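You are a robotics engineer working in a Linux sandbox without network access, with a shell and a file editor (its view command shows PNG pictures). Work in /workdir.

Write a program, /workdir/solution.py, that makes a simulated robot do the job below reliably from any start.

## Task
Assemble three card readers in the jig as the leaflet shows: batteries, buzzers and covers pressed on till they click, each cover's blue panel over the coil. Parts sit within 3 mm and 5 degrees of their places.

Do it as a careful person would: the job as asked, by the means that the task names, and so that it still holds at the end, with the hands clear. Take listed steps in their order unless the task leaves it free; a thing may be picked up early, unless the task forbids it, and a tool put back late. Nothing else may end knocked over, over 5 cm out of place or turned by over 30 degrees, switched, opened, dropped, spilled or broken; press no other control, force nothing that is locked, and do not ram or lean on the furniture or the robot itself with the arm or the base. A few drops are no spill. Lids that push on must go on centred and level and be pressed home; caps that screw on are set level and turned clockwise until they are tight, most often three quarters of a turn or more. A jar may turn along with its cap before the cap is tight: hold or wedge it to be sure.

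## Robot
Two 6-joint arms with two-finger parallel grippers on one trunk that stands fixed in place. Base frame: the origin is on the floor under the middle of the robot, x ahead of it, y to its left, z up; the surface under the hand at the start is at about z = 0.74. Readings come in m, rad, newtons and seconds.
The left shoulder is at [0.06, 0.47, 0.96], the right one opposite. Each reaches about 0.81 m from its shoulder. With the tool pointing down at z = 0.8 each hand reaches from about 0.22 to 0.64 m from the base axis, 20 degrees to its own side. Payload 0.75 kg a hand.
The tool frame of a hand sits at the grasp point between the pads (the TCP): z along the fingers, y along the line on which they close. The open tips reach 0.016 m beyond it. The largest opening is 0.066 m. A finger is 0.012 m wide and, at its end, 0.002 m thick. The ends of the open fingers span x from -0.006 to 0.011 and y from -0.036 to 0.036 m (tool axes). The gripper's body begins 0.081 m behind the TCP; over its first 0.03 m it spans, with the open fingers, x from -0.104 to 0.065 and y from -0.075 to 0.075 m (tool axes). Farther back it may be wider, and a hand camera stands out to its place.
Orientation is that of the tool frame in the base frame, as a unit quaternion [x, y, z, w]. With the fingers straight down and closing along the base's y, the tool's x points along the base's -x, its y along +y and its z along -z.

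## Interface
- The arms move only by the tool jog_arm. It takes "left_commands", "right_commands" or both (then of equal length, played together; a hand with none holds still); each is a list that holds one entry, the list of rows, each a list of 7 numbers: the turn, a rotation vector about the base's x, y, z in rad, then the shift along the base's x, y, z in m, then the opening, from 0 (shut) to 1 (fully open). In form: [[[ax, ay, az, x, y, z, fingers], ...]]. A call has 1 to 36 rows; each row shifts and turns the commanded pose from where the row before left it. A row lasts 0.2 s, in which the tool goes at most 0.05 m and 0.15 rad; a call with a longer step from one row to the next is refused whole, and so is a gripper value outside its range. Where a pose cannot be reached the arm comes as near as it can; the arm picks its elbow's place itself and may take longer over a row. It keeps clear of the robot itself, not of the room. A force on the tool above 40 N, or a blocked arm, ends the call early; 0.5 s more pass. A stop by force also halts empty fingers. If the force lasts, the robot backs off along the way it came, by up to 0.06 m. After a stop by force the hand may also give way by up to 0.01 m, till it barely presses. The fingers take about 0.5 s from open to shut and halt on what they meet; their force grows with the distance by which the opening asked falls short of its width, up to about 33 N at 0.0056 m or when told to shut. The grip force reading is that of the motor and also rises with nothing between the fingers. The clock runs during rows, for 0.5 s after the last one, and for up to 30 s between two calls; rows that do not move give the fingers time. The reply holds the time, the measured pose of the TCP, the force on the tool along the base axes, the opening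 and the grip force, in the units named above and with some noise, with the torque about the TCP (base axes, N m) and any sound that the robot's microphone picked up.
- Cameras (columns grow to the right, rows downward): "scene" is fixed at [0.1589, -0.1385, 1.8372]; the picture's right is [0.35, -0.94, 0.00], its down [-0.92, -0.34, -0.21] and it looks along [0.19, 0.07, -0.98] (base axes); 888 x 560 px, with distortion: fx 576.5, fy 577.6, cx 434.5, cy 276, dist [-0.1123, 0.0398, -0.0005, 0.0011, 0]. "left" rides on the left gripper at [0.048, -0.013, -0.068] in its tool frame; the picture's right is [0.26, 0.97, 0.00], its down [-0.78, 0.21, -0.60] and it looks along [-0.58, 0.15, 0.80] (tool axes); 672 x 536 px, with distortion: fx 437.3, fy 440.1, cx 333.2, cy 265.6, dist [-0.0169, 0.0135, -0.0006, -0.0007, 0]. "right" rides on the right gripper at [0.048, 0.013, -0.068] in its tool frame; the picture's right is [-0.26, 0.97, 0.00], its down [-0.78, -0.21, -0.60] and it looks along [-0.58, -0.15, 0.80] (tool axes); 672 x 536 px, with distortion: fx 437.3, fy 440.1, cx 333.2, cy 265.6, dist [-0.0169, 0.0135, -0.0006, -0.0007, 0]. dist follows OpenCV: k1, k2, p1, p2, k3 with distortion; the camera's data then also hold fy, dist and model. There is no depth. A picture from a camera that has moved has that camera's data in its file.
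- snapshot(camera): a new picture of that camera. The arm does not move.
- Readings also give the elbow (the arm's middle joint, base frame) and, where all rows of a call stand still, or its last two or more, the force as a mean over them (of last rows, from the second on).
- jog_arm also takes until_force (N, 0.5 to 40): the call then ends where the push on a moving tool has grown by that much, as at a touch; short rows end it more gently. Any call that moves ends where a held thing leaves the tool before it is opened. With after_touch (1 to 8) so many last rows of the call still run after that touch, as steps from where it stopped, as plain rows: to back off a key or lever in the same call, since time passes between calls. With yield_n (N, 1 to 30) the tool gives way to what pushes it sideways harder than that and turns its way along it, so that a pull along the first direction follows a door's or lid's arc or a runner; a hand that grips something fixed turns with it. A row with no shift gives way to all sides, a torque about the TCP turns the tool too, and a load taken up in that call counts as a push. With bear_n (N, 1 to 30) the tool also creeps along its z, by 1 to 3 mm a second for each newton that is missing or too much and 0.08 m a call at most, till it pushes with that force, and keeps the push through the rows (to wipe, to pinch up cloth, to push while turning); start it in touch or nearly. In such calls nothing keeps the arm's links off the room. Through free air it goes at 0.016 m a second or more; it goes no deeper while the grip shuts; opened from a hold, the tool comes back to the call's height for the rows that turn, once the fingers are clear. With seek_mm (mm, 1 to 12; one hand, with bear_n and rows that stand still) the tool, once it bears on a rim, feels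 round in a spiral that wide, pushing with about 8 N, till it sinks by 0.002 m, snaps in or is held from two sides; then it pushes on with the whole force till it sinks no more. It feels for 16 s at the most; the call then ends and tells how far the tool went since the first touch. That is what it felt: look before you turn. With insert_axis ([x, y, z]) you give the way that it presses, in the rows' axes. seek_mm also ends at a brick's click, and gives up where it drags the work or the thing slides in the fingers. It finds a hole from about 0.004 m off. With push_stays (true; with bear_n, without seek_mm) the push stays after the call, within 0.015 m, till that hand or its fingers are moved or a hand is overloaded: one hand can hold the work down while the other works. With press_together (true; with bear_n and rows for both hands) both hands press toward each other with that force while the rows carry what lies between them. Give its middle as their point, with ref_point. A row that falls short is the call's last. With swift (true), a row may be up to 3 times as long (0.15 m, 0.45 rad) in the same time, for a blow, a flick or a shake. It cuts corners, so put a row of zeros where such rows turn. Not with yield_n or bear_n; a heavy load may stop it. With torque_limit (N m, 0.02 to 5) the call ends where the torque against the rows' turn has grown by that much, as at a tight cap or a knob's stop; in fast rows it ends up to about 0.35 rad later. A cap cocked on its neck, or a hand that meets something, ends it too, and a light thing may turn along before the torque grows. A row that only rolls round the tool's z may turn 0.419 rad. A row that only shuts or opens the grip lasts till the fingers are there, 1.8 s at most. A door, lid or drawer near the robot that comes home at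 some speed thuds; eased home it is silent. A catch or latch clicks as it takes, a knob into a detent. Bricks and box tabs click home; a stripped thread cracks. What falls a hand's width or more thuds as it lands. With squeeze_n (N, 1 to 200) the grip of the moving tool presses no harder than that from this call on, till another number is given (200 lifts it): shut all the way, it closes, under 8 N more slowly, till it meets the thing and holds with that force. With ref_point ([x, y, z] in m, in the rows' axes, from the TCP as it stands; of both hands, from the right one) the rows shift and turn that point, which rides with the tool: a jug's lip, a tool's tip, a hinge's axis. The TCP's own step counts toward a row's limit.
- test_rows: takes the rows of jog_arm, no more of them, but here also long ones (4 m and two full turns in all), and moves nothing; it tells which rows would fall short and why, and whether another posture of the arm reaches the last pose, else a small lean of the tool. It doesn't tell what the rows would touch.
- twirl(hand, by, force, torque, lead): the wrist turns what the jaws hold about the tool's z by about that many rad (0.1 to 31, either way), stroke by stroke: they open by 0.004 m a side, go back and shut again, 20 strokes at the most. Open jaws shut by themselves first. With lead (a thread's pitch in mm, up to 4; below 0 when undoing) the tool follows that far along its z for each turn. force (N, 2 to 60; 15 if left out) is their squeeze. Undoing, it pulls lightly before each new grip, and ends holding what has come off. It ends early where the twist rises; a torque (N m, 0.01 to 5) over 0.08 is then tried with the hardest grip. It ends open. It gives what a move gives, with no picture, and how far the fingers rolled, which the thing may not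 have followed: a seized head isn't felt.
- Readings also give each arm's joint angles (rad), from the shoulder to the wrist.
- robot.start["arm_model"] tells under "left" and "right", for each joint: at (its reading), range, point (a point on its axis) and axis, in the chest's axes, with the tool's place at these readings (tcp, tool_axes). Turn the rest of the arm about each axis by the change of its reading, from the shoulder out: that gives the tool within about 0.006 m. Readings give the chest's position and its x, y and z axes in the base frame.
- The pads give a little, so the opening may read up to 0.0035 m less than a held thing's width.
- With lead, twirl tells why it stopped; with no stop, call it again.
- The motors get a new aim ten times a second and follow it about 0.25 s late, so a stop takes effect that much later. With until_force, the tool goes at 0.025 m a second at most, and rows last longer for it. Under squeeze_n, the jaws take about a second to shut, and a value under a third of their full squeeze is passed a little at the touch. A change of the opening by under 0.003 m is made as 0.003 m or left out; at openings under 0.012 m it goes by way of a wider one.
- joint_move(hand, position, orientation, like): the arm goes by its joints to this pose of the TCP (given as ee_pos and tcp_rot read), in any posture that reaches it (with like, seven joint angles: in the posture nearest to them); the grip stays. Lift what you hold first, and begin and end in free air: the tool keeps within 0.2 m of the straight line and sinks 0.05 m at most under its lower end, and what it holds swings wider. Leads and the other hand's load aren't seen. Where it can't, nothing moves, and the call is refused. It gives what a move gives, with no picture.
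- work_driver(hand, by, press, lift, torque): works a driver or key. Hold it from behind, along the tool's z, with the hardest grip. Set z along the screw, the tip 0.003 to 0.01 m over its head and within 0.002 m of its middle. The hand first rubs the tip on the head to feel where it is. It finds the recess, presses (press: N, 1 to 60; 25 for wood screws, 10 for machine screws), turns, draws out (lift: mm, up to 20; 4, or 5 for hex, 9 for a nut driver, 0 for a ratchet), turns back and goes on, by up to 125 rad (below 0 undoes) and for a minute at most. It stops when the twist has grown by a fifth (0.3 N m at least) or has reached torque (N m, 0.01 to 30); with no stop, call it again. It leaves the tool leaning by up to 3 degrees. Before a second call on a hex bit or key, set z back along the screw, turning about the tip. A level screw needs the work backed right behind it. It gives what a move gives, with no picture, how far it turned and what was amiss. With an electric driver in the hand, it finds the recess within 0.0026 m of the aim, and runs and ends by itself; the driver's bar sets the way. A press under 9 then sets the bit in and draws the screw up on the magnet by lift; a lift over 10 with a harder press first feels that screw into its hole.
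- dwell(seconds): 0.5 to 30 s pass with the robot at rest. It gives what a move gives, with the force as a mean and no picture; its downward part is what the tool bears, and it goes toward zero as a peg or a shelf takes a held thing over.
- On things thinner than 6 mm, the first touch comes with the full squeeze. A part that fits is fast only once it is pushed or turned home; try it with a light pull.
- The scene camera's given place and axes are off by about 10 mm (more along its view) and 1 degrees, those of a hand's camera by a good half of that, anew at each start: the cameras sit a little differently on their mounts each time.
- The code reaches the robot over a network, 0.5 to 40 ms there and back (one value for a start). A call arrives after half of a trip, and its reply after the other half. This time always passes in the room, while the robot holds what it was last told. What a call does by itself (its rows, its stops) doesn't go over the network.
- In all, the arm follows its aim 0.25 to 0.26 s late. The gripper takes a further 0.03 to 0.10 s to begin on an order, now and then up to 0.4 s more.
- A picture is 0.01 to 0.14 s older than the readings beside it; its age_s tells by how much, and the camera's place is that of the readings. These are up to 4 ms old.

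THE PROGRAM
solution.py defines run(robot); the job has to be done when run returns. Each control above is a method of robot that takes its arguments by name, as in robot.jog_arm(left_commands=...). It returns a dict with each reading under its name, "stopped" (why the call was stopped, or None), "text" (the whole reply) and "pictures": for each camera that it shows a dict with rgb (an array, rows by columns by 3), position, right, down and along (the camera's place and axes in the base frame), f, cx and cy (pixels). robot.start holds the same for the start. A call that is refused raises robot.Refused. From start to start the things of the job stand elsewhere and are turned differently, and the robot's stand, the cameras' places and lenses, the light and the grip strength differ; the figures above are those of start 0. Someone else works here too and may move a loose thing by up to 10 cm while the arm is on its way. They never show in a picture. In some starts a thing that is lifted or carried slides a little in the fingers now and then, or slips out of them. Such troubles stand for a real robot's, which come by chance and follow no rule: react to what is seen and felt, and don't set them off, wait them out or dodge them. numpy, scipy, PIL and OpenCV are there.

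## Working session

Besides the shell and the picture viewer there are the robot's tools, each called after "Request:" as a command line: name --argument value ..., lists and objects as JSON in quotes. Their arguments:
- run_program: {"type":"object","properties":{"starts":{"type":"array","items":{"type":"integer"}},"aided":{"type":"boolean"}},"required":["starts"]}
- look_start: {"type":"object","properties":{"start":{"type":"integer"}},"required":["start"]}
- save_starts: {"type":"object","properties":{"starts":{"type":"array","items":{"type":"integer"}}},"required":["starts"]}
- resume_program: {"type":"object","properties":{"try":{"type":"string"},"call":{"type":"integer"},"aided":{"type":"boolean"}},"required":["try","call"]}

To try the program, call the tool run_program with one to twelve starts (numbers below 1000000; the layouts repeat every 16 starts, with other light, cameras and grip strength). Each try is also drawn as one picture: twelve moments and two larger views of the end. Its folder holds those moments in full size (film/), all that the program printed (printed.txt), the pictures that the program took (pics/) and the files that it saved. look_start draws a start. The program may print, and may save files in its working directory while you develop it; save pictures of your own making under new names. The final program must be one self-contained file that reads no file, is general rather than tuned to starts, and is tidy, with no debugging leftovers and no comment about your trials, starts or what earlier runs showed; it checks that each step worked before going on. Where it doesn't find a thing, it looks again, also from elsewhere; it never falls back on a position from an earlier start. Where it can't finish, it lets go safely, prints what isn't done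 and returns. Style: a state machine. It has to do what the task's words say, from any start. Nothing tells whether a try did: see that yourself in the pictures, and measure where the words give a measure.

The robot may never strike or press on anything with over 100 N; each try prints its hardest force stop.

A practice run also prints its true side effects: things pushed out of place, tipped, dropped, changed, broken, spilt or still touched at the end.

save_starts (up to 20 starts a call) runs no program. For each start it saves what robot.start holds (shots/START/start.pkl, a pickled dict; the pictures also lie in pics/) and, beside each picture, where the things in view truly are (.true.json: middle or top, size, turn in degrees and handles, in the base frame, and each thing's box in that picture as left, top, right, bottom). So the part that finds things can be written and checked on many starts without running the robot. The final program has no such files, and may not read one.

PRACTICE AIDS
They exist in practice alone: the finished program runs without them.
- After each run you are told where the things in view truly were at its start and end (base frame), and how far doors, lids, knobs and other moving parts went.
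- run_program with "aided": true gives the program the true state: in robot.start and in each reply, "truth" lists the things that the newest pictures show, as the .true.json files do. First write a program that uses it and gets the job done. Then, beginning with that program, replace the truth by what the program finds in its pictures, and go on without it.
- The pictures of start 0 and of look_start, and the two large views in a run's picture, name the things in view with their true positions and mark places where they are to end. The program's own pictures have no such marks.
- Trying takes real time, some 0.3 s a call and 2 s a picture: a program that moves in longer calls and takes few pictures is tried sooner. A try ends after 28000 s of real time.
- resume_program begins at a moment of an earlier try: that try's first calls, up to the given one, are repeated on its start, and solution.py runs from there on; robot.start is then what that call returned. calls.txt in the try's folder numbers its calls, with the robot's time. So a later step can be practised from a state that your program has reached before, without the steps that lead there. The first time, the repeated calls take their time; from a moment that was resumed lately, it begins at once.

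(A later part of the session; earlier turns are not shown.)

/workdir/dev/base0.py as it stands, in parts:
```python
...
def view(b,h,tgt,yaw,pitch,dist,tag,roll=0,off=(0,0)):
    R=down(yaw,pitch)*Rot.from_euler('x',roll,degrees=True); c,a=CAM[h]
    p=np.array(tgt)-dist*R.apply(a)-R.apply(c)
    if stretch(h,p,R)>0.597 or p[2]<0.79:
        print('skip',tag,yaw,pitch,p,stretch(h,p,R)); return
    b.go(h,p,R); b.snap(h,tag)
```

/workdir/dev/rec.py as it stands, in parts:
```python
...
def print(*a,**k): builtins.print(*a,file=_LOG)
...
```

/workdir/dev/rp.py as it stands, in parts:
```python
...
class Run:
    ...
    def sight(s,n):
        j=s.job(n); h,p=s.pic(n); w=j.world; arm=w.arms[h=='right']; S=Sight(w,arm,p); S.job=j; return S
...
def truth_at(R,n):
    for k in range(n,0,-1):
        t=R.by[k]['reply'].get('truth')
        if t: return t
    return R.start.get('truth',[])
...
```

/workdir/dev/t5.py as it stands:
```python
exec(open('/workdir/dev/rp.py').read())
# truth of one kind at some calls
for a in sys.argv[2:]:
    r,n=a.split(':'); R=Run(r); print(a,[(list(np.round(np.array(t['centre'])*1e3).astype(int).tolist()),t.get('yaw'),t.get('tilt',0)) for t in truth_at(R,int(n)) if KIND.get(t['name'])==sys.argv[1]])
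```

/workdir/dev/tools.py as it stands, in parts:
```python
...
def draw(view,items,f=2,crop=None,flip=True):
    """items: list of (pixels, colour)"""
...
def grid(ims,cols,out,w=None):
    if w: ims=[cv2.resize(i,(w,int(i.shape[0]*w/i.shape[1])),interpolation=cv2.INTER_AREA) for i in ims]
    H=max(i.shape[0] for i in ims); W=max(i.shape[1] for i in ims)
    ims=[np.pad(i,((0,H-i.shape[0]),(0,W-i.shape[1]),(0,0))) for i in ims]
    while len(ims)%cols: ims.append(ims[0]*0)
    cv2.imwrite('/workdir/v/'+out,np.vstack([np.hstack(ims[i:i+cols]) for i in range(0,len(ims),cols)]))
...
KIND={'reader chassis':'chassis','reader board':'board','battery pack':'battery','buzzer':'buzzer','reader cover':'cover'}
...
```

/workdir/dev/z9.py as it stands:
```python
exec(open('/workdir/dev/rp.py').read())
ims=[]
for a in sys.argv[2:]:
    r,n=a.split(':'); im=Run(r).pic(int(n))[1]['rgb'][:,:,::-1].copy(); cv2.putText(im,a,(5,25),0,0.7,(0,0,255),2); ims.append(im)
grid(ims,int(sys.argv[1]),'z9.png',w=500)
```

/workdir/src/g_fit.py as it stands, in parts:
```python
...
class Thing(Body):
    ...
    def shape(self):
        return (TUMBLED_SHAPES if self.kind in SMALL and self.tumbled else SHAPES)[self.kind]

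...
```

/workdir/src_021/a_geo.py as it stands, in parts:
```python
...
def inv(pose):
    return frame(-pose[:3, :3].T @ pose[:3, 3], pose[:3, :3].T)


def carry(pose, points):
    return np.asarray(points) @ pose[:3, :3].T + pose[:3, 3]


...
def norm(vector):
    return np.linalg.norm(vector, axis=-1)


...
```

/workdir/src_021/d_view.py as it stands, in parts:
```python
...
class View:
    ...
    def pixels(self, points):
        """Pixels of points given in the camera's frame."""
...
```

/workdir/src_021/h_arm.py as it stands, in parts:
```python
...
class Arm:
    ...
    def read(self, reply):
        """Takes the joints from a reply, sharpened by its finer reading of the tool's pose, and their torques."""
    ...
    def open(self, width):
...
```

View /workdir/v/z9.png

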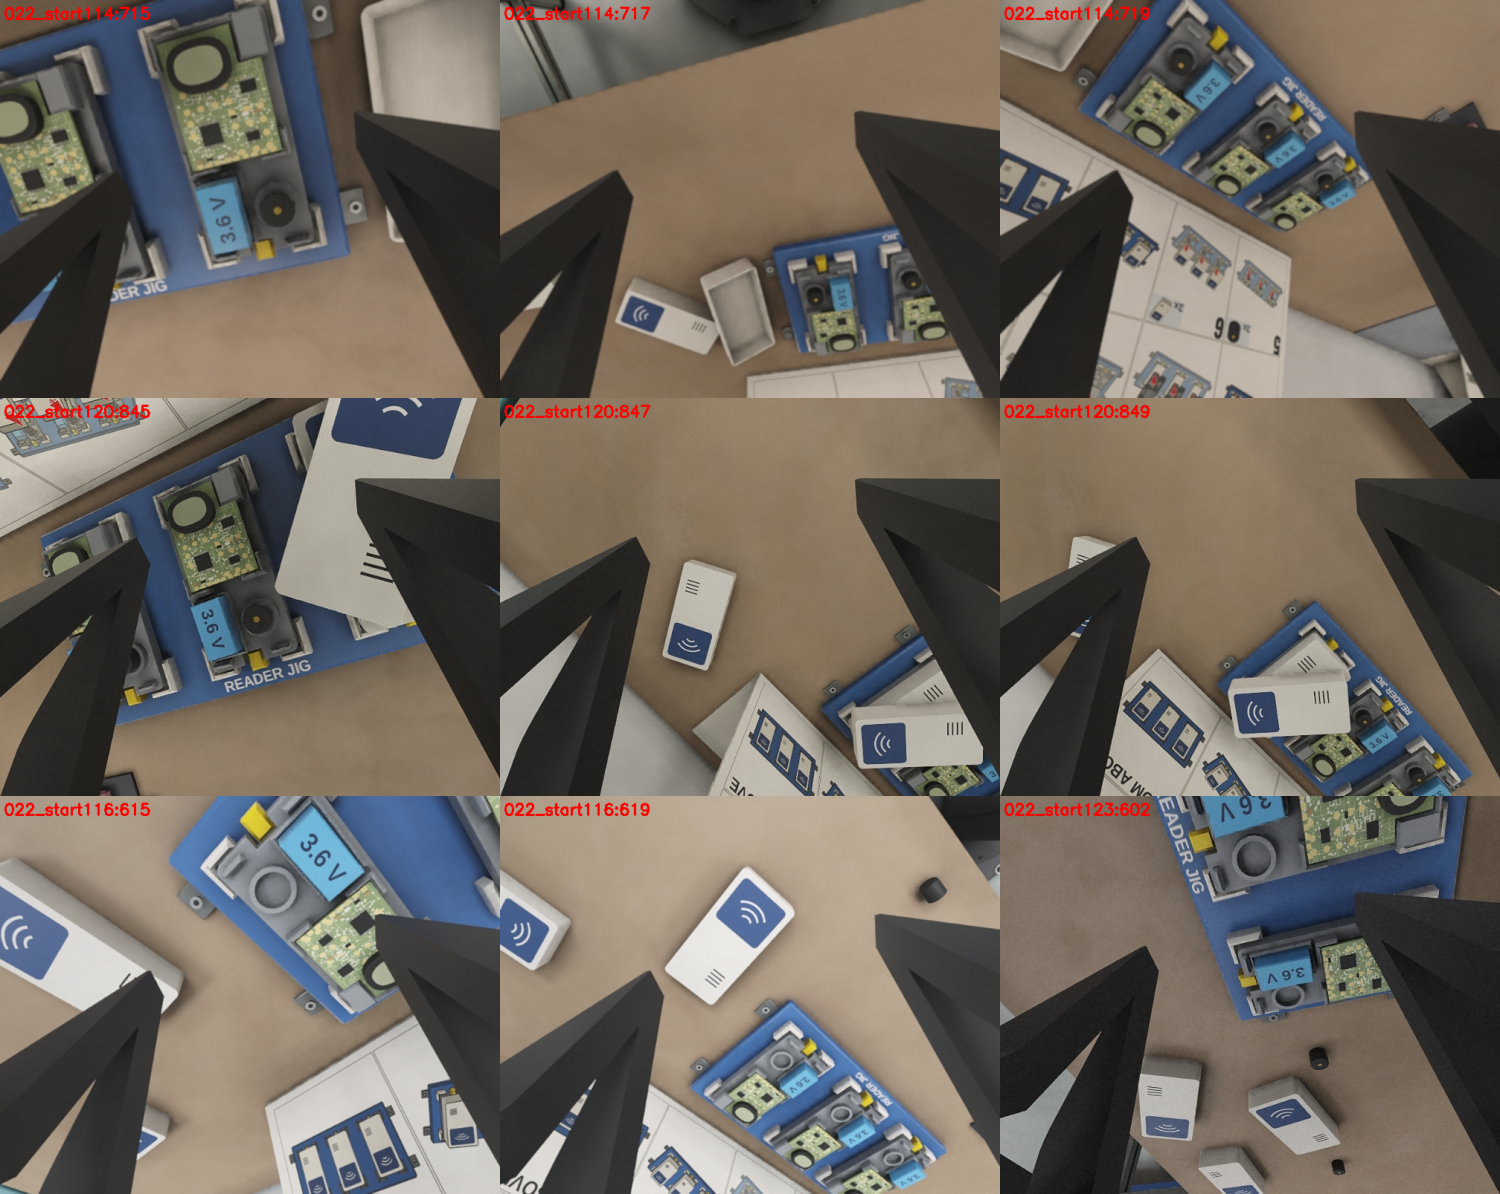

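```bash
cd /workdir && export OMP_NUM_THREADS=1 OPENBLAS_NUM_THREADS=1; ./pl 022_start118 | awk '/SABOTAGE cover/{f=1} f' | grep -v -E '^ (line|lean)' | head -120 | cut -c1-140
```

```text
bring: SABOTAGE cover row 19/35
[#631 751s] RECOVER 
 forget cove(457,-309)
 unseen #635 buzz(436,-188)
 look #635 r: leaf q0.80 s1, jig q0.83 s1, chas q0.73 s1, boar q0.85 s0, cove q0.48 s0
[#635 754s] SEARCH 
 unseen #637 buzz(434,-9)
 look #637 r: leaf q1.00 s0, jig q0.82 s1, chas q0.69 s1, chas q0.68 s2, chas q0.60 s0, boar q0.81 s0, boar q0.77 s0, boar q0.76 s0, batt q0
 new cove(453,-355) cove q1.00 s6 z10 t22 FALLEN
[#637 758s] VISIT 
 look #639 r: cove q1.00 s1, cove q1.00 s0
 offset [358.6 -15.4 -14.7 11.0 -22.1 51.5]
 offset [269.8 -15.2 -15.0 11.1 -22.1 51.5]
 offset [179.1 -16.8 -15.5 11.1 -22.0 51.4]
[#639 764s] PREVIEW 
 look #641 r: leaf q0.99 s0, jig q0.92 s1, chas q0.68 s1, chas q0.69 s0, boar q0.84 s2, boar q0.53 s0, boar q0.75 s0, batt q1.00 s0, batt q0
[#641 770s] APPROACH right cove(454,-355) pitch -5 -> nest 1 cost 0.1
 look #643 r: cove q1.00 s0, cove q1.00 s0
[#644 776s] GRIP 
 lower 2 h-0.4 [1.4 1.0 0.4 0.2 -0.3 -0.1]
 lower 1 h-0.2 [1.3 0.8 0.2 0.2 -0.4 -0.2]
 lower 5 h16.1 [0.6 -0.9 -15.7 -0.1 -0.4 -0.3]
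grip: the fingers do not get down beside the cover
[#654 783s] RECOVER 
 look #660 r: leaf q0.65 s1, jig q0.73 s1, boar q0.83 s0, cove q1.00 s1, cove q1.00 s0
[#660 788s] PREVIEW 
 look #662 r: leaf q1.00 s0, jig q0.92 s3, chas q0.76 s1, chas q0.70 s0, boar q0.85 s2, boar q0.49 s2, boar q0.83 s1, batt q1.00 s0, batt q0
[#662 794s] APPROACH right cove(453,-355) pitch 0 -> nest 1 cost 3.4
 look #664 r: cove q1.00 s0, cove q1.00 s0
[#665 799s] GRIP 
 lower 2 h-0.0 [1.5 -0.8 0.0 0.2 -0.3 -0.0]
 lower 2 h-0.3 [0.3 0.0 0.3 0.3 -0.2 -0.2]
 lower 5 h16.3 [0.2 -0.7 -16.0 0.2 -0.3 -0.2]
grip: the fingers do not get down beside the cover
[#676 807s] RECOVER 
 look #682 r: leaf q0.61 s0, jig q0.73 s1, boar q0.81 s0, cove q1.00 s1, cove q1.00 s1
[#682 812s] PREVIEW 
 look #684 r: leaf q1.00 s0, jig q0.90 s1, chas q0.71 s0, chas q0.68 s0, boar q0.85 s1, boar q0.55 s1, boar q0.78 s1, batt q1.00 s0, batt q0
[#684 820s] APPROACH right cove(453,-356) pitch -5 -> nest 1 cost 6.9
 look #686 r: cove q1.00 s0, cove q1.00 s1
[#687 826s] GRIP 
 lower 2 h0.5 [0.3 0.4 -0.5 0.0 -0.2 0.1]
 lower 1 h-0.1 [-0.1 0.1 0.1 0.0 -0.1 0.1]
 lower 10 h-0.2 [-0.7 -1.1 0.2 0.3 -0.5 0.3]
 open 0.0 -> 11.7
grip: the fingers did not close on the cover
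[#703 838s] RECOVER 
 unseen #709 cove(454,-356)
 forget cove(454,-356)
 unseen #709 cove(472,-381)
 forget cove(472,-381)
 look #709 r: leaf q0.66 s1, jig q0.65 s2
 new cove(495,-396) cove q0.91 s1 z0 t0 
[#709 843s] SEARCH 
 unseen #711 buzz(436,-189)
 look #711 r: leaf q1.00 s4, jig q0.82 s1, chas q0.66 s1, boar q0.89 s1, batt q0.98 s0, cove q0.99 s1, cove q0.99 s0
[#711 850s] SEARCH 
 unseen #713 buzz(436,-189)
 look #713 r: jig q0.73 s1, chas q0.68 s0, boar q0.78 s1, batt q0.94 s0, cove q0.98 s0, cove q1.00 s1
[#713 856s] SEARCH 
 look #715 r: cove q1.00 s0
[#715 860s] SEARCH 
 look #718 l: 
[#718 865s] SEARCH 
 look #720 l: jig q0.78 s2, chas q0.67 s1, chas q0.68 s0, boar q0.76 s1, boar q0.85 s0, batt q0.88 s0, batt q0.97 s0, buzz q0.87 s0, buzz q1
[#720 869s] PREVIEW 
 unseen #723 batt(436,-73)
 unseen #723 batt(438,-163)
 look #723 r: jig q0.86 s3, chas q0.60 s1, chas q0.62 s0, boar q0.96 s2, boar q0.86 s1, buzz q0.67 s1
[#723 882s] APPROACH right cove(496,-396) pitch 0 -> nest 1 cost 0.0
 look #726 r: cove q1.00 s1
[#726 894s] GRIP 
 lower 5 h-0.1 [0.1 0.7 0.1 0.2 0.8 0.0]
 lower 1 h0.1 [0.1 0.7 -0.1 0.3 0.8 0.0]
 lower 7 h0.3 [-1.1 -0.0 -0.3 0.4 0.8 -0.0]
 open 0.0 -> 52.8
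 held #744 q0.92 n503 s1 [-0.2 0.3 0.1 0.2 0.9 0.0]
 look #744 r: cove q0.92 s1
[#744 907s] BRING 
[#746 918s] INSERT 
 unseen #747 jig(467,-86)
 look #747 r: chas q0.76 s0, boar q0.86 s1, batt q0.77 s1
 lower 1 h-0.3 [0.4 1.1 0.3 0.4 -0.3 -0.2]
 unseen #751 batt(438,-163)
 look #751 r: jig q0.62 s2
 lower 1 h-0.8 [0.1 1.3 0.8 0.4 -0.3 -0.1]
 lower 8 h2.7 [-0.6 -0.6 -2.8 0.3 -0.2 0.0]
[#762 932s] INSPECT 
 unseen #763 chas(466,-85)
 unseen #763 batt(438,-163)
 look #763 r: cove q0.99 s1, jig q0.84 s4, chas q0.66 s0, boar q0.81 s1
 offset [-0.1 0.3 1.3 0.3 0.2 -0.0]
[#763 932s] PRESS 
 open 0.0 -> 0.0
 lower 7 h-0.1 [0.4 0.5 0.1 -1.0 1.1 -0.3]
 lower 5 h4.5 [-0.3 -0.1 -4.8 -0.9 1.0 -0.3]
 #780 None ['heard: snap']
[#783 952s] INSPECT 
 unseen #784 chas(466,-85)
 look #784 r: cove q0.99 s1, jig q0.85 s2, chas q0.62 s1, boar q0.61 s1, boar q0.73 s1, buzz q0.59 s1
 offset [0.1 0.2 0.1 0.3 0.1 -0.1]
[#784 952s] PREVIEW 
 look #786 r: jig q0.76 s1, chas q0.73 s1, boar q0.81 s2, batt q1.00 s0, buzz q0.90 s1
[#786 961s] APPROACH right cove(348,-331) pitch 0 -> nest 2 cost 0.1
 look #788 r: cove q1.00 s0
[#788 964s] GRIP 
 lower 6 h0.5 [-0.6 -0.5 -0.5 -0.4 0.6 -0.2]
 lower 1 h0.2 [0.9 0.3 -0.2 -0.1 -0.3 -0.5]
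 lower 7 h-0.0 [-0.3 -0.3 0.0 -0.1 -0.3 -0.3]
 open 0.0 -> 52.8
 held #808 q0.96 n554 s0 [-0.0 0.3 -0.0 0.3 -0.0 -0.4]
 look #808 r: cove q0.96 s0
[#808 980s] BRING 
[#809 983s] INSERT 
 look #810 r: 
 lower 2 h-1.5 [0.7 0.8 1.5 0.2 -0.3 -0.2]
 unseen #815 jig(467,-86)
 look #815 r: 
 lower 9 h2.6 [-0.7 -0.4 -2.6 0.1 -0.3 -0.1]
[#826 996s] INSPECT 
```

```bash
cd /workdir && export OMP_NUM_THREADS=1 OPENBLAS_NUM_THREADS=1; ./pl 022_start118 | awk '/#826 996s/{f=1} f' | grep -v -E '^ (line|lean|look|unseen)' | head -60 | cut -c1-140; python3 dev/t5.py cover 022_start118:637 022_start118:643 022_start118:709 022_start118:713 022_start118:1010; python3 dev/z9.py 3 022_start118:639 022_start118:643 022_start118:644 022_start118:687 022_start118:709 022_start118:713 2>&1 | tail -1; python3 - <<'E'
exec(open('/workdir/dev/rp.py').read())
R=Run('022_start118'); print([(n,R.by[n]['state']) for n in R.snaps if n>630])
E
```

```text
[#826 996s] INSPECT 
 offset [-0.1 0.5 1.5 0.0 -0.2 0.1]
[#827 996s] PRESS 
 open 0.0 -> 0.0
 lower 7 h0.1 [-2.2 -1.7 -0.1 -0.6 0.8 -0.6]
 lower 1 h0.7 [1.0 0.6 -0.7 -0.0 -0.1 -0.3]
 lower 5 h4.8 [0.4 0.2 -4.9 0.0 -0.2 -0.3]
 #846 None ['heard: snap']
[#849 1018s] INSPECT 
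 offset [-0.0 -0.1 0.3 -0.1 -0.1 -0.2]
[#850 1018s] SEARCH 
[#852 1022s] SEARCH 
[#854 1026s] SEARCH 
[#856 1032s] SEARCH 
[#859 1036s] SEARCH 
[#861 1040s] SEARCH 
[#863 1044s] SEARCH 
[#865 1048s] SEARCH 
[#867 1052s] SEARCH 
[#869 1056s] SEARCH 
[#871 1060s] SEARCH 
[#874 1065s] SEARCH 
 new cove(442,-352) cove q0.69 s1 z0 t0 
[#876 1069s] PREVIEW 
[#878 1077s] APPROACH right cove(442,-352) pitch -20 -> nest 0 cost 0.5
[#880 1082s] GRIP 
 lower 4 h-0.2 [1.4 0.5 0.2 -0.1 -0.2 -0.3]
 lower 1 h0.0 [1.1 0.5 -0.0 -0.1 -0.3 -0.3]
 lower 6 h0.5 [1.8 1.0 -0.5 -0.1 -0.2 -0.2]
 open 0.0 -> 52.8
 held #896 q0.48 n411 s0 [0.1 0.2 -0.1 -0.2 -0.0 -0.1]
[#896 1095s] BRING 
[#897 1100s] INSERT 
 lower 1 h-0.1 [1.1 0.6 0.1 0.3 -0.2 -0.3]
 lower 4 h1.8 [-0.1 -0.7 -1.7 -0.0 0.1 -0.4]
 lower 3 h16.2 [-0.4 -1.0 -16.3 0.0 0.0 -0.4]
 lower 2 h0.7 [0.1 1.0 -0.7 0.1 -0.3 -0.2]
 lower 3 h1.7 [-0.4 0.6 -1.8 0.3 0.1 -0.4]
 lower 3 h16.4 [-0.7 0.2 -16.5 0.4 0.1 -0.2]
 lower 1 h-0.4 [0.4 0.9 0.4 0.5 -0.1 -0.3]
 lower 3 h2.1 [-0.5 -0.1 -2.1 0.3 0.1 -0.4]
 lower 3 h16.7 [-0.8 -0.5 -16.7 0.3 0.1 -0.3]
[#942 1134s] INSPECT 
 offset [-0.5 0.8 14.9 -1.4 3.3 0.3]
[#947 1138s] PRESS 
 open 0.0 -> 0.0
 lower 1 h0.3 [0.5 1.0 -0.3 0.4 -0.1 -0.2]
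 lower 5 h-1.1 [0.2 0.7 1.1 0.6 -0.3 -0.2]
[#957 1148s] INSPECT 
 offset [0.1 0.7 15.5 -0.0 4.4 -0.3]
[#958 1148s] PRESS 
 open 0.0 -> 0.0
 lower 1 h-0.9 [1.9 2.1 0.9 0.8 -0.4 -0.1]
 lower 1 h-5.4 [1.3 1.5 5.4 0.8 -0.4 -0.2]
 lower 1 h-2.0 [0.1 0.5 2.0 0.5 -0.1 -0.2]
 lower 5 h-1.1 [1.1 -0.7 1.1 0.7 -0.3 -0.2]
[#972 1162s] INSPECT 
 offset [-0.1 0.8 15.3 -0.0 4.4 -0.3]
[#973 1162s] PRESS 
 open 0.0 -> 0.0
022_start118:637 [([336, -334, 750], -92.0, 0), ([460, -385, 750], -8.0, 0), ([439, -357, 761], -38.0, 24)]
022_start118:643 [([336, -334, 750], -92.0, 0), ([460, -385, 750], -8.0, 0), ([439, -357, 761], -38.0, 24)]
022_start118:709 [([336, -334, 750], -92.0, 0), ([484, -400, 750], -33.0, 0), ([431, -356, 760], 143.0, 156)]
022_start118:713 [([336, -334, 750], -92.0, 0), ([484, -400, 750], -33.0, 0), ([431, -356, 760], 143.0, 156)]
022_start118:1010 [([458, -180, 777], -90.0, 0), ([458, -89, 777], -90.0, 0), ([458, -1, 791], -90.0, 177)]
KeyError: 'camera'
[(635, 'recover'), (637, 'search'), (639, 'visit'), (641, 'preview'), (643, 'approach'), (648, 'grip'), (660, 'recover'), (662, 'preview'), (664, 'approach'), (669, 'grip'), (682, 'recover'), (684, 'preview'), (686, 'approach'), (691, 'grip'), (709, 'recover'), (711, 'search'), (713, 'search'), (715, 'search'), (718, 'search'), (720, 'search'), (723, 'preview'), (726, 'approach'), (733, 'grip'), (744, 'grip'), (747, 'insert'), (751, 'insert'), (763, 'inspect'), (784, 'inspect'), (786, 'preview'), (788, 'approach'), (796, 'grip'), (808, 'grip'), (810, 'insert'), (815, 'insert'), (827, 'inspect'), (850, 'inspect'), (852, 'search'), (854, 'search'), (856, 'search'), (859, 'search'), (861, 'search'), (863, 'search'), (865, 'search'), (867, 'search'), (869, 'search'), (871, 'search'), (874, 'search'), (876, 'search'), (878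, 'preview'), (880, 'approach'), (886, 'grip'), (896, 'grip'), (898, 'insert'), (902, 'insert'), (911, 'insert'), (913, 'insert'), (918, 'insert'), (926, 'insert'), (928, 'insert'), (932, 'insert'), (940, 'insert'), (943, 'inspect'), (945, 'inspect'), (947, 'inspect'), (958, 'inspect'), (973, 'inspect'), (984, 'inspect'), (985, 'recover'), (987, 'preview'), (989, 'approach'), (991, 'search'), (993, 'search'), (995, 'search'), (997, 'search'), (999, 'search'), (1001, 'search'), (1003, 'search'), (1005, 'search'), (1007, 'search'), (1010, 'search'), (1012, 'search')]
```

```bash
cd /workdir && export OMP_NUM_THREADS=1 OPENBLAS_NUM_THREADS=1; python3 dev/z9.py 3 022_start118:639 022_start118:648 022_start118:691 022_start118:709 022_start118:713 022_start118:880 022_start118:896 022_start118:947 022_start114:721
```

```text
(no output)
```

View /workdir/v/z9.png

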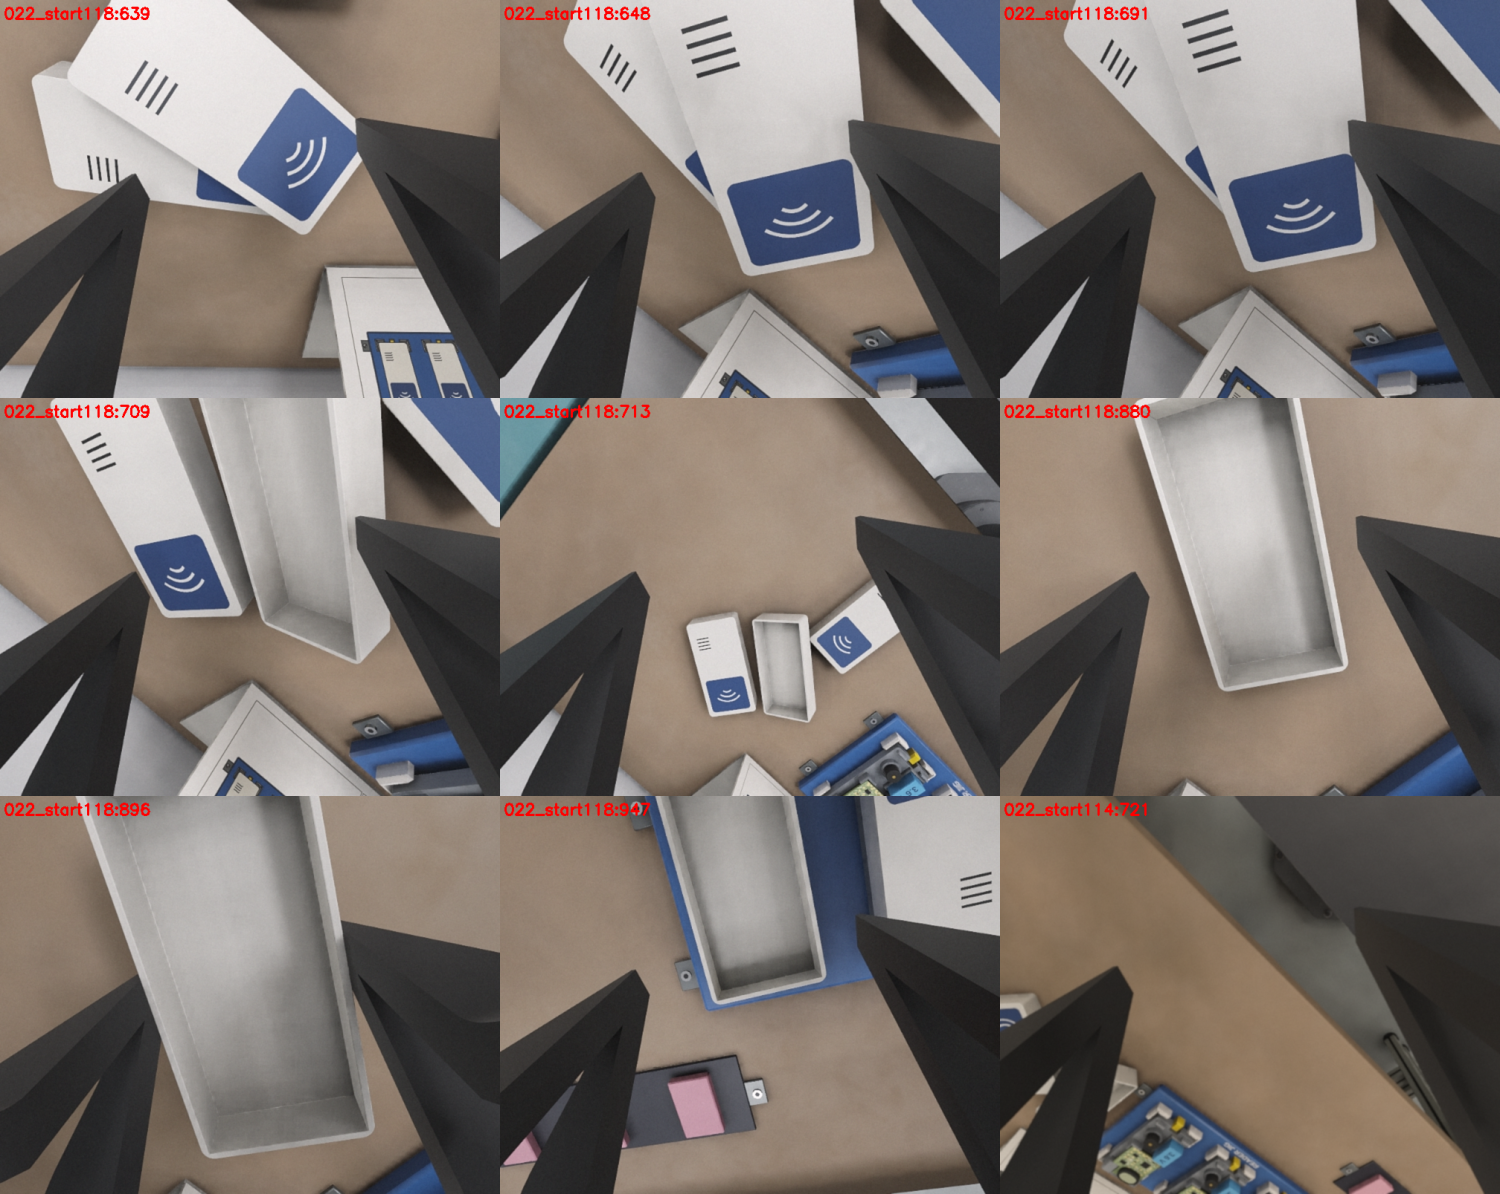

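```bash
cd /workdir && export OMP_NUM_THREADS=1 OPENBLAS_NUM_THREADS=1; for r in 112 121; do echo == $r; ./pl 022_start$r | awk '/SABOTAGE (batt|buzz)/{f=1} f' | grep -v -E '^ (line|lean|look|unseen|lower|offset|held)|BRING|RECOVER|GRIP|INS' | head -75 | cut -c1-120; done
```

```text
== 112
bring: SABOTAGE battery row 15/16
 forget batt(478,-35)
 new batt(480,-33) batt q0.74 s4 z31 t9 FALLEN
[#431 557s] VISIT 
 forget batt(480,-33)
 new batt(474,-40) batt q0.91 s33 z50 t116 FALLEN
[#434 570s] APPROACH left batt(474,-40) pitch -35 -> spot [320.0 30.0] cost 27.3 turn 90 rest 24
 open 0.0 -> 0.0
grip: the fingers did not close on the battery
[#459 598s] APPROACH left batt(479,-37) pitch -35 -> spot [290.0 -30.0] cost 31.0 turn 90 rest 24
 open 0.0 -> 0.0
grip: the fingers did not close on the battery
[#487 625s] APPROACH left batt(479,-36) pitch 20 -> spot [320.0 40.0] cost 32.9 turn 90 rest 24
 forget batt(479,-36)
 new batt(480,-46) batt q0.66 s15 z32 t72 FALLEN
[#489 635s] VISIT 
 forget batt(480,-46)
 new batt(477,-46) batt q0.74 s13 z43 t103 FALLEN
[#492 645s] APPROACH left batt(477,-46) pitch 20 -> spot [320.0 10.0] cost 26.6 turn 90 rest 24
grip: the battery is not under the hand
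 forget batt(480,-39)
 new batt(479,-35) batt q0.65 s7 z31 t15 FALLEN
[#505 666s] VISIT 
 forget batt(479,-35)
 new batt(480,-43) batt q0.67 s3 z38 t95 FALLEN
[#508 679s] APPROACH left batt(480,-43) pitch -35 -> spot [320.0 30.0] cost 25.9 turn 90 rest 24
 open 0.0 -> 31.7
[#529 716s] SET_DOWN 
set_down: the battery has turned in the fingers
[#532 719s] PUT_ASIDE 
[#533 722s] SET_DOWN 
 forget batt(321,43)
 new batt(320,37) batt q1.00 s2 z-0 t0 FALLEN
[#543 731s] VISIT 
 forget batt(320,37)
 new batt(320,38) batt q1.00 s1 z-0 t0 FALLEN
[#546 740s] APPROACH left batt(320,38) pitch -5 -> nest 0 cost 0.0
 open 0.0 -> 30.9
 #577 None ['heard: snap']
[#581 778s] APPROACH right batt(339,-127) pitch 15 -> nest 1 cost 0.2
 open 0.0 -> 30.9
 #614 None ['heard: snap']
[#618 819s] APPROACH right buzz(331,-80) pitch 0 -> nest 2 cost 0.3
 open 0.0 -> 14.1
 #648 None ['heard: snap']
[#652 851s] APPROACH right buzz(390,-434) pitch -5 -> nest 1 cost 0.3
 open 0.0 -> 14.6
 #683 None ['heard: snap']
[#687 886s] APPROACH right buzz(329,-185) pitch -25 -> nest 0 cost 0.8
 open 0.0 -> 14.6
bring: SABOTAGE buzzer row 10/21
 forget buzz(415,-51)
[#708 908s] SEARCH 
 new buzz(265,-120) buzz q0.80 s0 z5 t90 FALLEN
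[#710 914s] VISIT 
 forget buzz(265,-120)
[#712 921s] SEARCH 
 new buzz(266,-120) buzz q0.98 s0 z5 t93 FALLEN
[#714 926s] VISIT 
 forget buzz(266,-120)
[#716 933s] SEARCH 
 new buzz(266,-121) buzz q0.91 s6 z6 t90 FALLEN
[#718 940s] VISIT 
 forget buzz(266,-121)
[#720 948s] SEARCH 
 new buzz(255,-119) buzz q0.94 s0 z4 t91 FALLEN
[#722 956s] VISIT 
 forget buzz(255,-119)
 new buzz(256,-117) buzz q0.78 s7 z7 t86 FALLEN
[#724 960s] APPROACH right buzz(256,-117) pitch -40 -> nest 0 cost 1.6
 forget buzz(256,-117)
[#726 969s] SEARCH 
 new buzz(266,-121) buzz q0.97 s0 z4 t90 FALLEN
[#728 975s] VISIT 
 forget buzz(266,-121)
== 121
bring: SABOTAGE battery row 2/5
 forget batt(454,-99)
 new batt(398,-56) batt q0.96 s3 z-1 t4 FALLEN
[#436 583s] VISIT 
 forget batt(398,-56)
 new batt(397,-56) batt q1.00 s2 z-0 t0 FALLEN
[#438 587s] APPROACH right batt(303,27) pitch 0 -> nest 2 cost 0.0
 open 0.0 -> 30.8
 #470 None ['heard: snap']
[#474 627s] APPROACH right batt(362,-346) pitch -15 -> nest 1 cost 0.2
 open 0.0 -> 30.8
 #507 None ['heard: snap']
[#511 667s] APPROACH left batt(397,-56) pitch 15 -> nest 0 cost 0.3
 open 0.0 -> 30.8
 #552 None ['heard: snap']
[#556 725s] APPROACH right buzz(300,-142) pitch 0 -> nest 2 cost 0.3
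 open 0.0 -> 14.6
bring: SABOTAGE buzzer row 2/6
 forget buzz(420,-130)
 new buzz(371,-111) buzz q0.79 s1 z-4 t1 FALLEN
 FLIPPED buzz(371,-111) t179
[#579 752s] VISIT 
 forget buzz(371,-111)
 new buzz(372,-111) buzz q0.83 s2 z-2 t2 FALLEN
 FLIPPED buzz(372,-110) t178
[#581 756s] APPROACH left buzz(372,-110) pitch 25 -> spot [290.0 100.0] cost 37.1 turn 180 rest 114
 open 0.0 -> 14.6
[#604 791s] SET_DOWN 
 forget buzz(295,104)
 new buzz(287,101) buzz q0.90 s2 z8 t91 FALLEN
[#614 799s] VISIT 
 forget buzz(287,101)
 new buzz(287,101) buzz q0.82 s3 z6 t90 FALLEN
[#616 802s] APPROACH left buzz(287,101) pitch 45 -> nest 0 cost 4.4
 open 0.0 -> 14.6
 forget buzz(476,42)
inspect: the buzzer of reader 1 does not show in its place
[#676 868s] SEARCH 
 new buzz(477,42) buzz q0.81 s0 z30 t4 FALLEN
[#678 873s] VISIT 
 forget buzz(477,42)
 new buzz(528,66) buzz q0.71 s1 z47 t90 FALLEN
[#680 877s] VISIT 
 forget buzz(528,66)
[#682 880s] SEARCH 
 new buzz(474,39) buzz q0.72 s0 z39 t84 FALLEN
[#684 885s] VISIT 
 forget buzz(474,39)
[#686 890s] SEARCH 
 new buzz(474,43) buzz q0.70 s1 z45 t87 FALLEN
[#688 895s] VISIT 
 forget buzz(474,43)
 new buzz(471,38) buzz q0.63 s2 z35 t91 FALLEN
[#691 907s] APPROACH right buzz(471,38) pitch 20 -> spot [330.0 -30.0] cost 33.5 turn 90 rest 90
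 open 0.0 -> 0.0
grip: the fingers did not close on the buzzer
 forget buzz(472,38)
 new buzz(534,62) buzz q0.69 s2 z41 t92 FALLEN
 FLIPPED buzz(548,62) t88
[#714 928s] APPROACH left buzz(548,62) pitch 20 -> spot [310.0 20.0] cost 25.3 turn 90 rest 24
 forget buzz(548,62)
[#717 940s] SEARCH 
 new buzz(481,35) buzz q0.82 s1 z32 t78 FALLEN
[#719 944s] VISIT 
 forget buzz(481,35)
[#721 949s] SEARCH 
 new buzz(475,41) buzz q0.64 s0 z40 t88 FALLEN
[#723 955s] VISIT 
 forget buzz(475,41)
[#725 959s] SEARCH 
 new buzz(477,38) buzz q0.76 s1 z35 t78 FALLEN
[#727 965s] VISIT 
 forget buzz(477,38)
 new buzz(476,40) buzz q0.63 s1 z37 t76 FALLEN
[#729 970s] APPROACH left buzz(476,40) pitch 35 -> spot [310.0 -20.0] cost 23.7 turn 90 rest 12
```

```bash
cd /workdir && export OMP_NUM_THREADS=1 OPENBLAS_NUM_THREADS=1; cat > dev/z10.py <<'E'
exec(open('/workdir/dev/rp.py').read())
# crops round the true place of the nearest part of a kind to (x,y):  kind RUN x y n...
kind,r=sys.argv[1:3]; R=Run(r); xy=np.array(sys.argv[3:5],float)/1e3; ims=[]
for n in map(int,sys.argv[5:]):
    n=min(k for k in R.snaps if k>=n); S=R.sight(n); T=[t for t in truth_at(R,n) if KIND.get(t['name'])==kind]; t=min(T,key=lambda t:norm(np.array(t['centre'][:2])-xy))
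    px=S.view.pixels(carry(inv(S.view.pose),np.array(t['centre'])+[0.005,0,0])); px=np.clip(px,100,S.view.size-100)
    im=draw(S.view,[],1.5,(px[0]-100,px[1]-100,px[0]+100,px[1]+100),False); cv2.putText(im,'%d %s t%s'%(n,np.round(np.array(t['centre'])*1e3).astype(int),t.get('tilt')),(3,15),0,0.5,(0,0,255),1); ims.append(im)
grid(ims,5,sys.argv[2][-3:]+'.png')
E
python3 dev/z10.py buzzer 022_start121 476 42 614 616 618 625 640 650 660 670 673 676 678 680 684 688 691; python3 dev/z10.py battery 022_start112 478 -40 431 434 436 487 489; cp v/112.png v/a.png; python3 dev/z10.py buzzer 022_start112 260 -120 710 712 716 720 724; python3 -c "
import cv2,numpy as np
a=[cv2.imread('/workdir/v/%s.png'%k) for k in ('121','a','112')]; w=max(x.shape[1] for x in a); cv2.imwrite('/workdir/v/a.png',np.vstack([np.pad(x,((0,0),(0,w-x.shape[1]),(0,0))) for x in a]))"; ./pl 022_start121 | awk '/#616 802s/{f=1} f' | head -52 | grep -v '^ line'| cut -c1-130
```

```text
[#616 802s] APPROACH left buzz(287,101) pitch 45 -> nest 0 cost 4.4
 look #618 l: buzz q0.64 s0
[#618 806s] GRIP 
 lower 1 h-1.4 [2.0 -2.8 1.4 -0.4 -0.3 0.0]
 lower 1 h-2.0 [1.6 -0.7 2.0 -0.2 0.1 -0.0]
 lower 1 h-3.7 [2.3 -1.1 3.7 0.1 0.1 0.3]
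 lower 1 h-4.4 [4.0 -3.2 4.4 -0.6 -0.5 0.3]
 lower 1 h-3.4 [1.3 -0.8 3.4 -0.1 0.0 0.2]
 lower 1 h-3.0 [3.1 -1.4 3.0 -0.3 -0.0 0.2]
 lower 1 h-3.7 [2.0 -1.4 3.7 -0.3 -0.1 0.4]
 lower 5 h0.2 [-0.0 0.1 -0.2 -0.5 -0.1 0.3]
 open 0.0 -> 14.6
 held #642 q0.68 n87 s1 [-0.7 -0.0 0.2 -0.2 -0.1 -0.0]
 look #642 l: buzz q0.68 s1
[#642 830s] BRING 
[#643 835s] INSERT 
 look #644 l: jig q0.82 s1, chas q0.64 s0, boar q0.73 s2, boar q0.82 s1, batt q0.92 s8
 lower 1 h-0.5 [-2.0 -3.3 0.5 -0.1 -0.6 -0.3]
 lower 1 h-1.0 [0.3 -1.7 1.0 -0.1 -0.6 -0.2]
 unseen #649 batt(478,67)
 look #649 l: jig q0.75 s0, chas q0.53 s1, boar q0.73 s2, batt q0.53 s2
 lower 1 h-1.4 [1.5 -0.9 1.4 -0.3 -0.2 0.2]
 lower 1 h-3.7 [0.6 -0.6 3.7 0.0 -0.2 0.5]
 lower 1 h-2.5 [1.4 -0.7 2.5 -0.0 -0.5 0.1]
 lower 6 h1.0 [-0.0 -0.9 -1.1 -0.3 -0.1 0.4]
 lean 7 [-0.4 -0.9 -0.9] [5.1 -4.4 14.0] b11 [0.0 0.0]
 lean 11 [-0.3 -1.1 -1.1] [5.1 -2.0 19.5] b17 [-0.3 0.6]
 lean 14 [-0.1 -1.3 -1.3] [8.0 -7.3 22.8] b20 [-0.6 1.3]
 lean 17 [0.2 -1.4 -1.6] [5.4 -2.7 26.9] b25 [-1.1 2.1]
 lean 0 [0.7 0.9 3.3] [0.9 -1.4 0.0] b-2 [0.0 0.0]
[#668 862s] INSPECT 
 unseen #669 buzz(476,42)
 unseen #671 buzz(476,42)
 unseen #673 chas(508,55)
 unseen #673 buzz(476,42)
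 forget buzz(476,42)
inspect: the buzzer of reader 1 does not show in its place
[#674 867s] RECOVER 
 unseen #676 leaf(679,-1)
```

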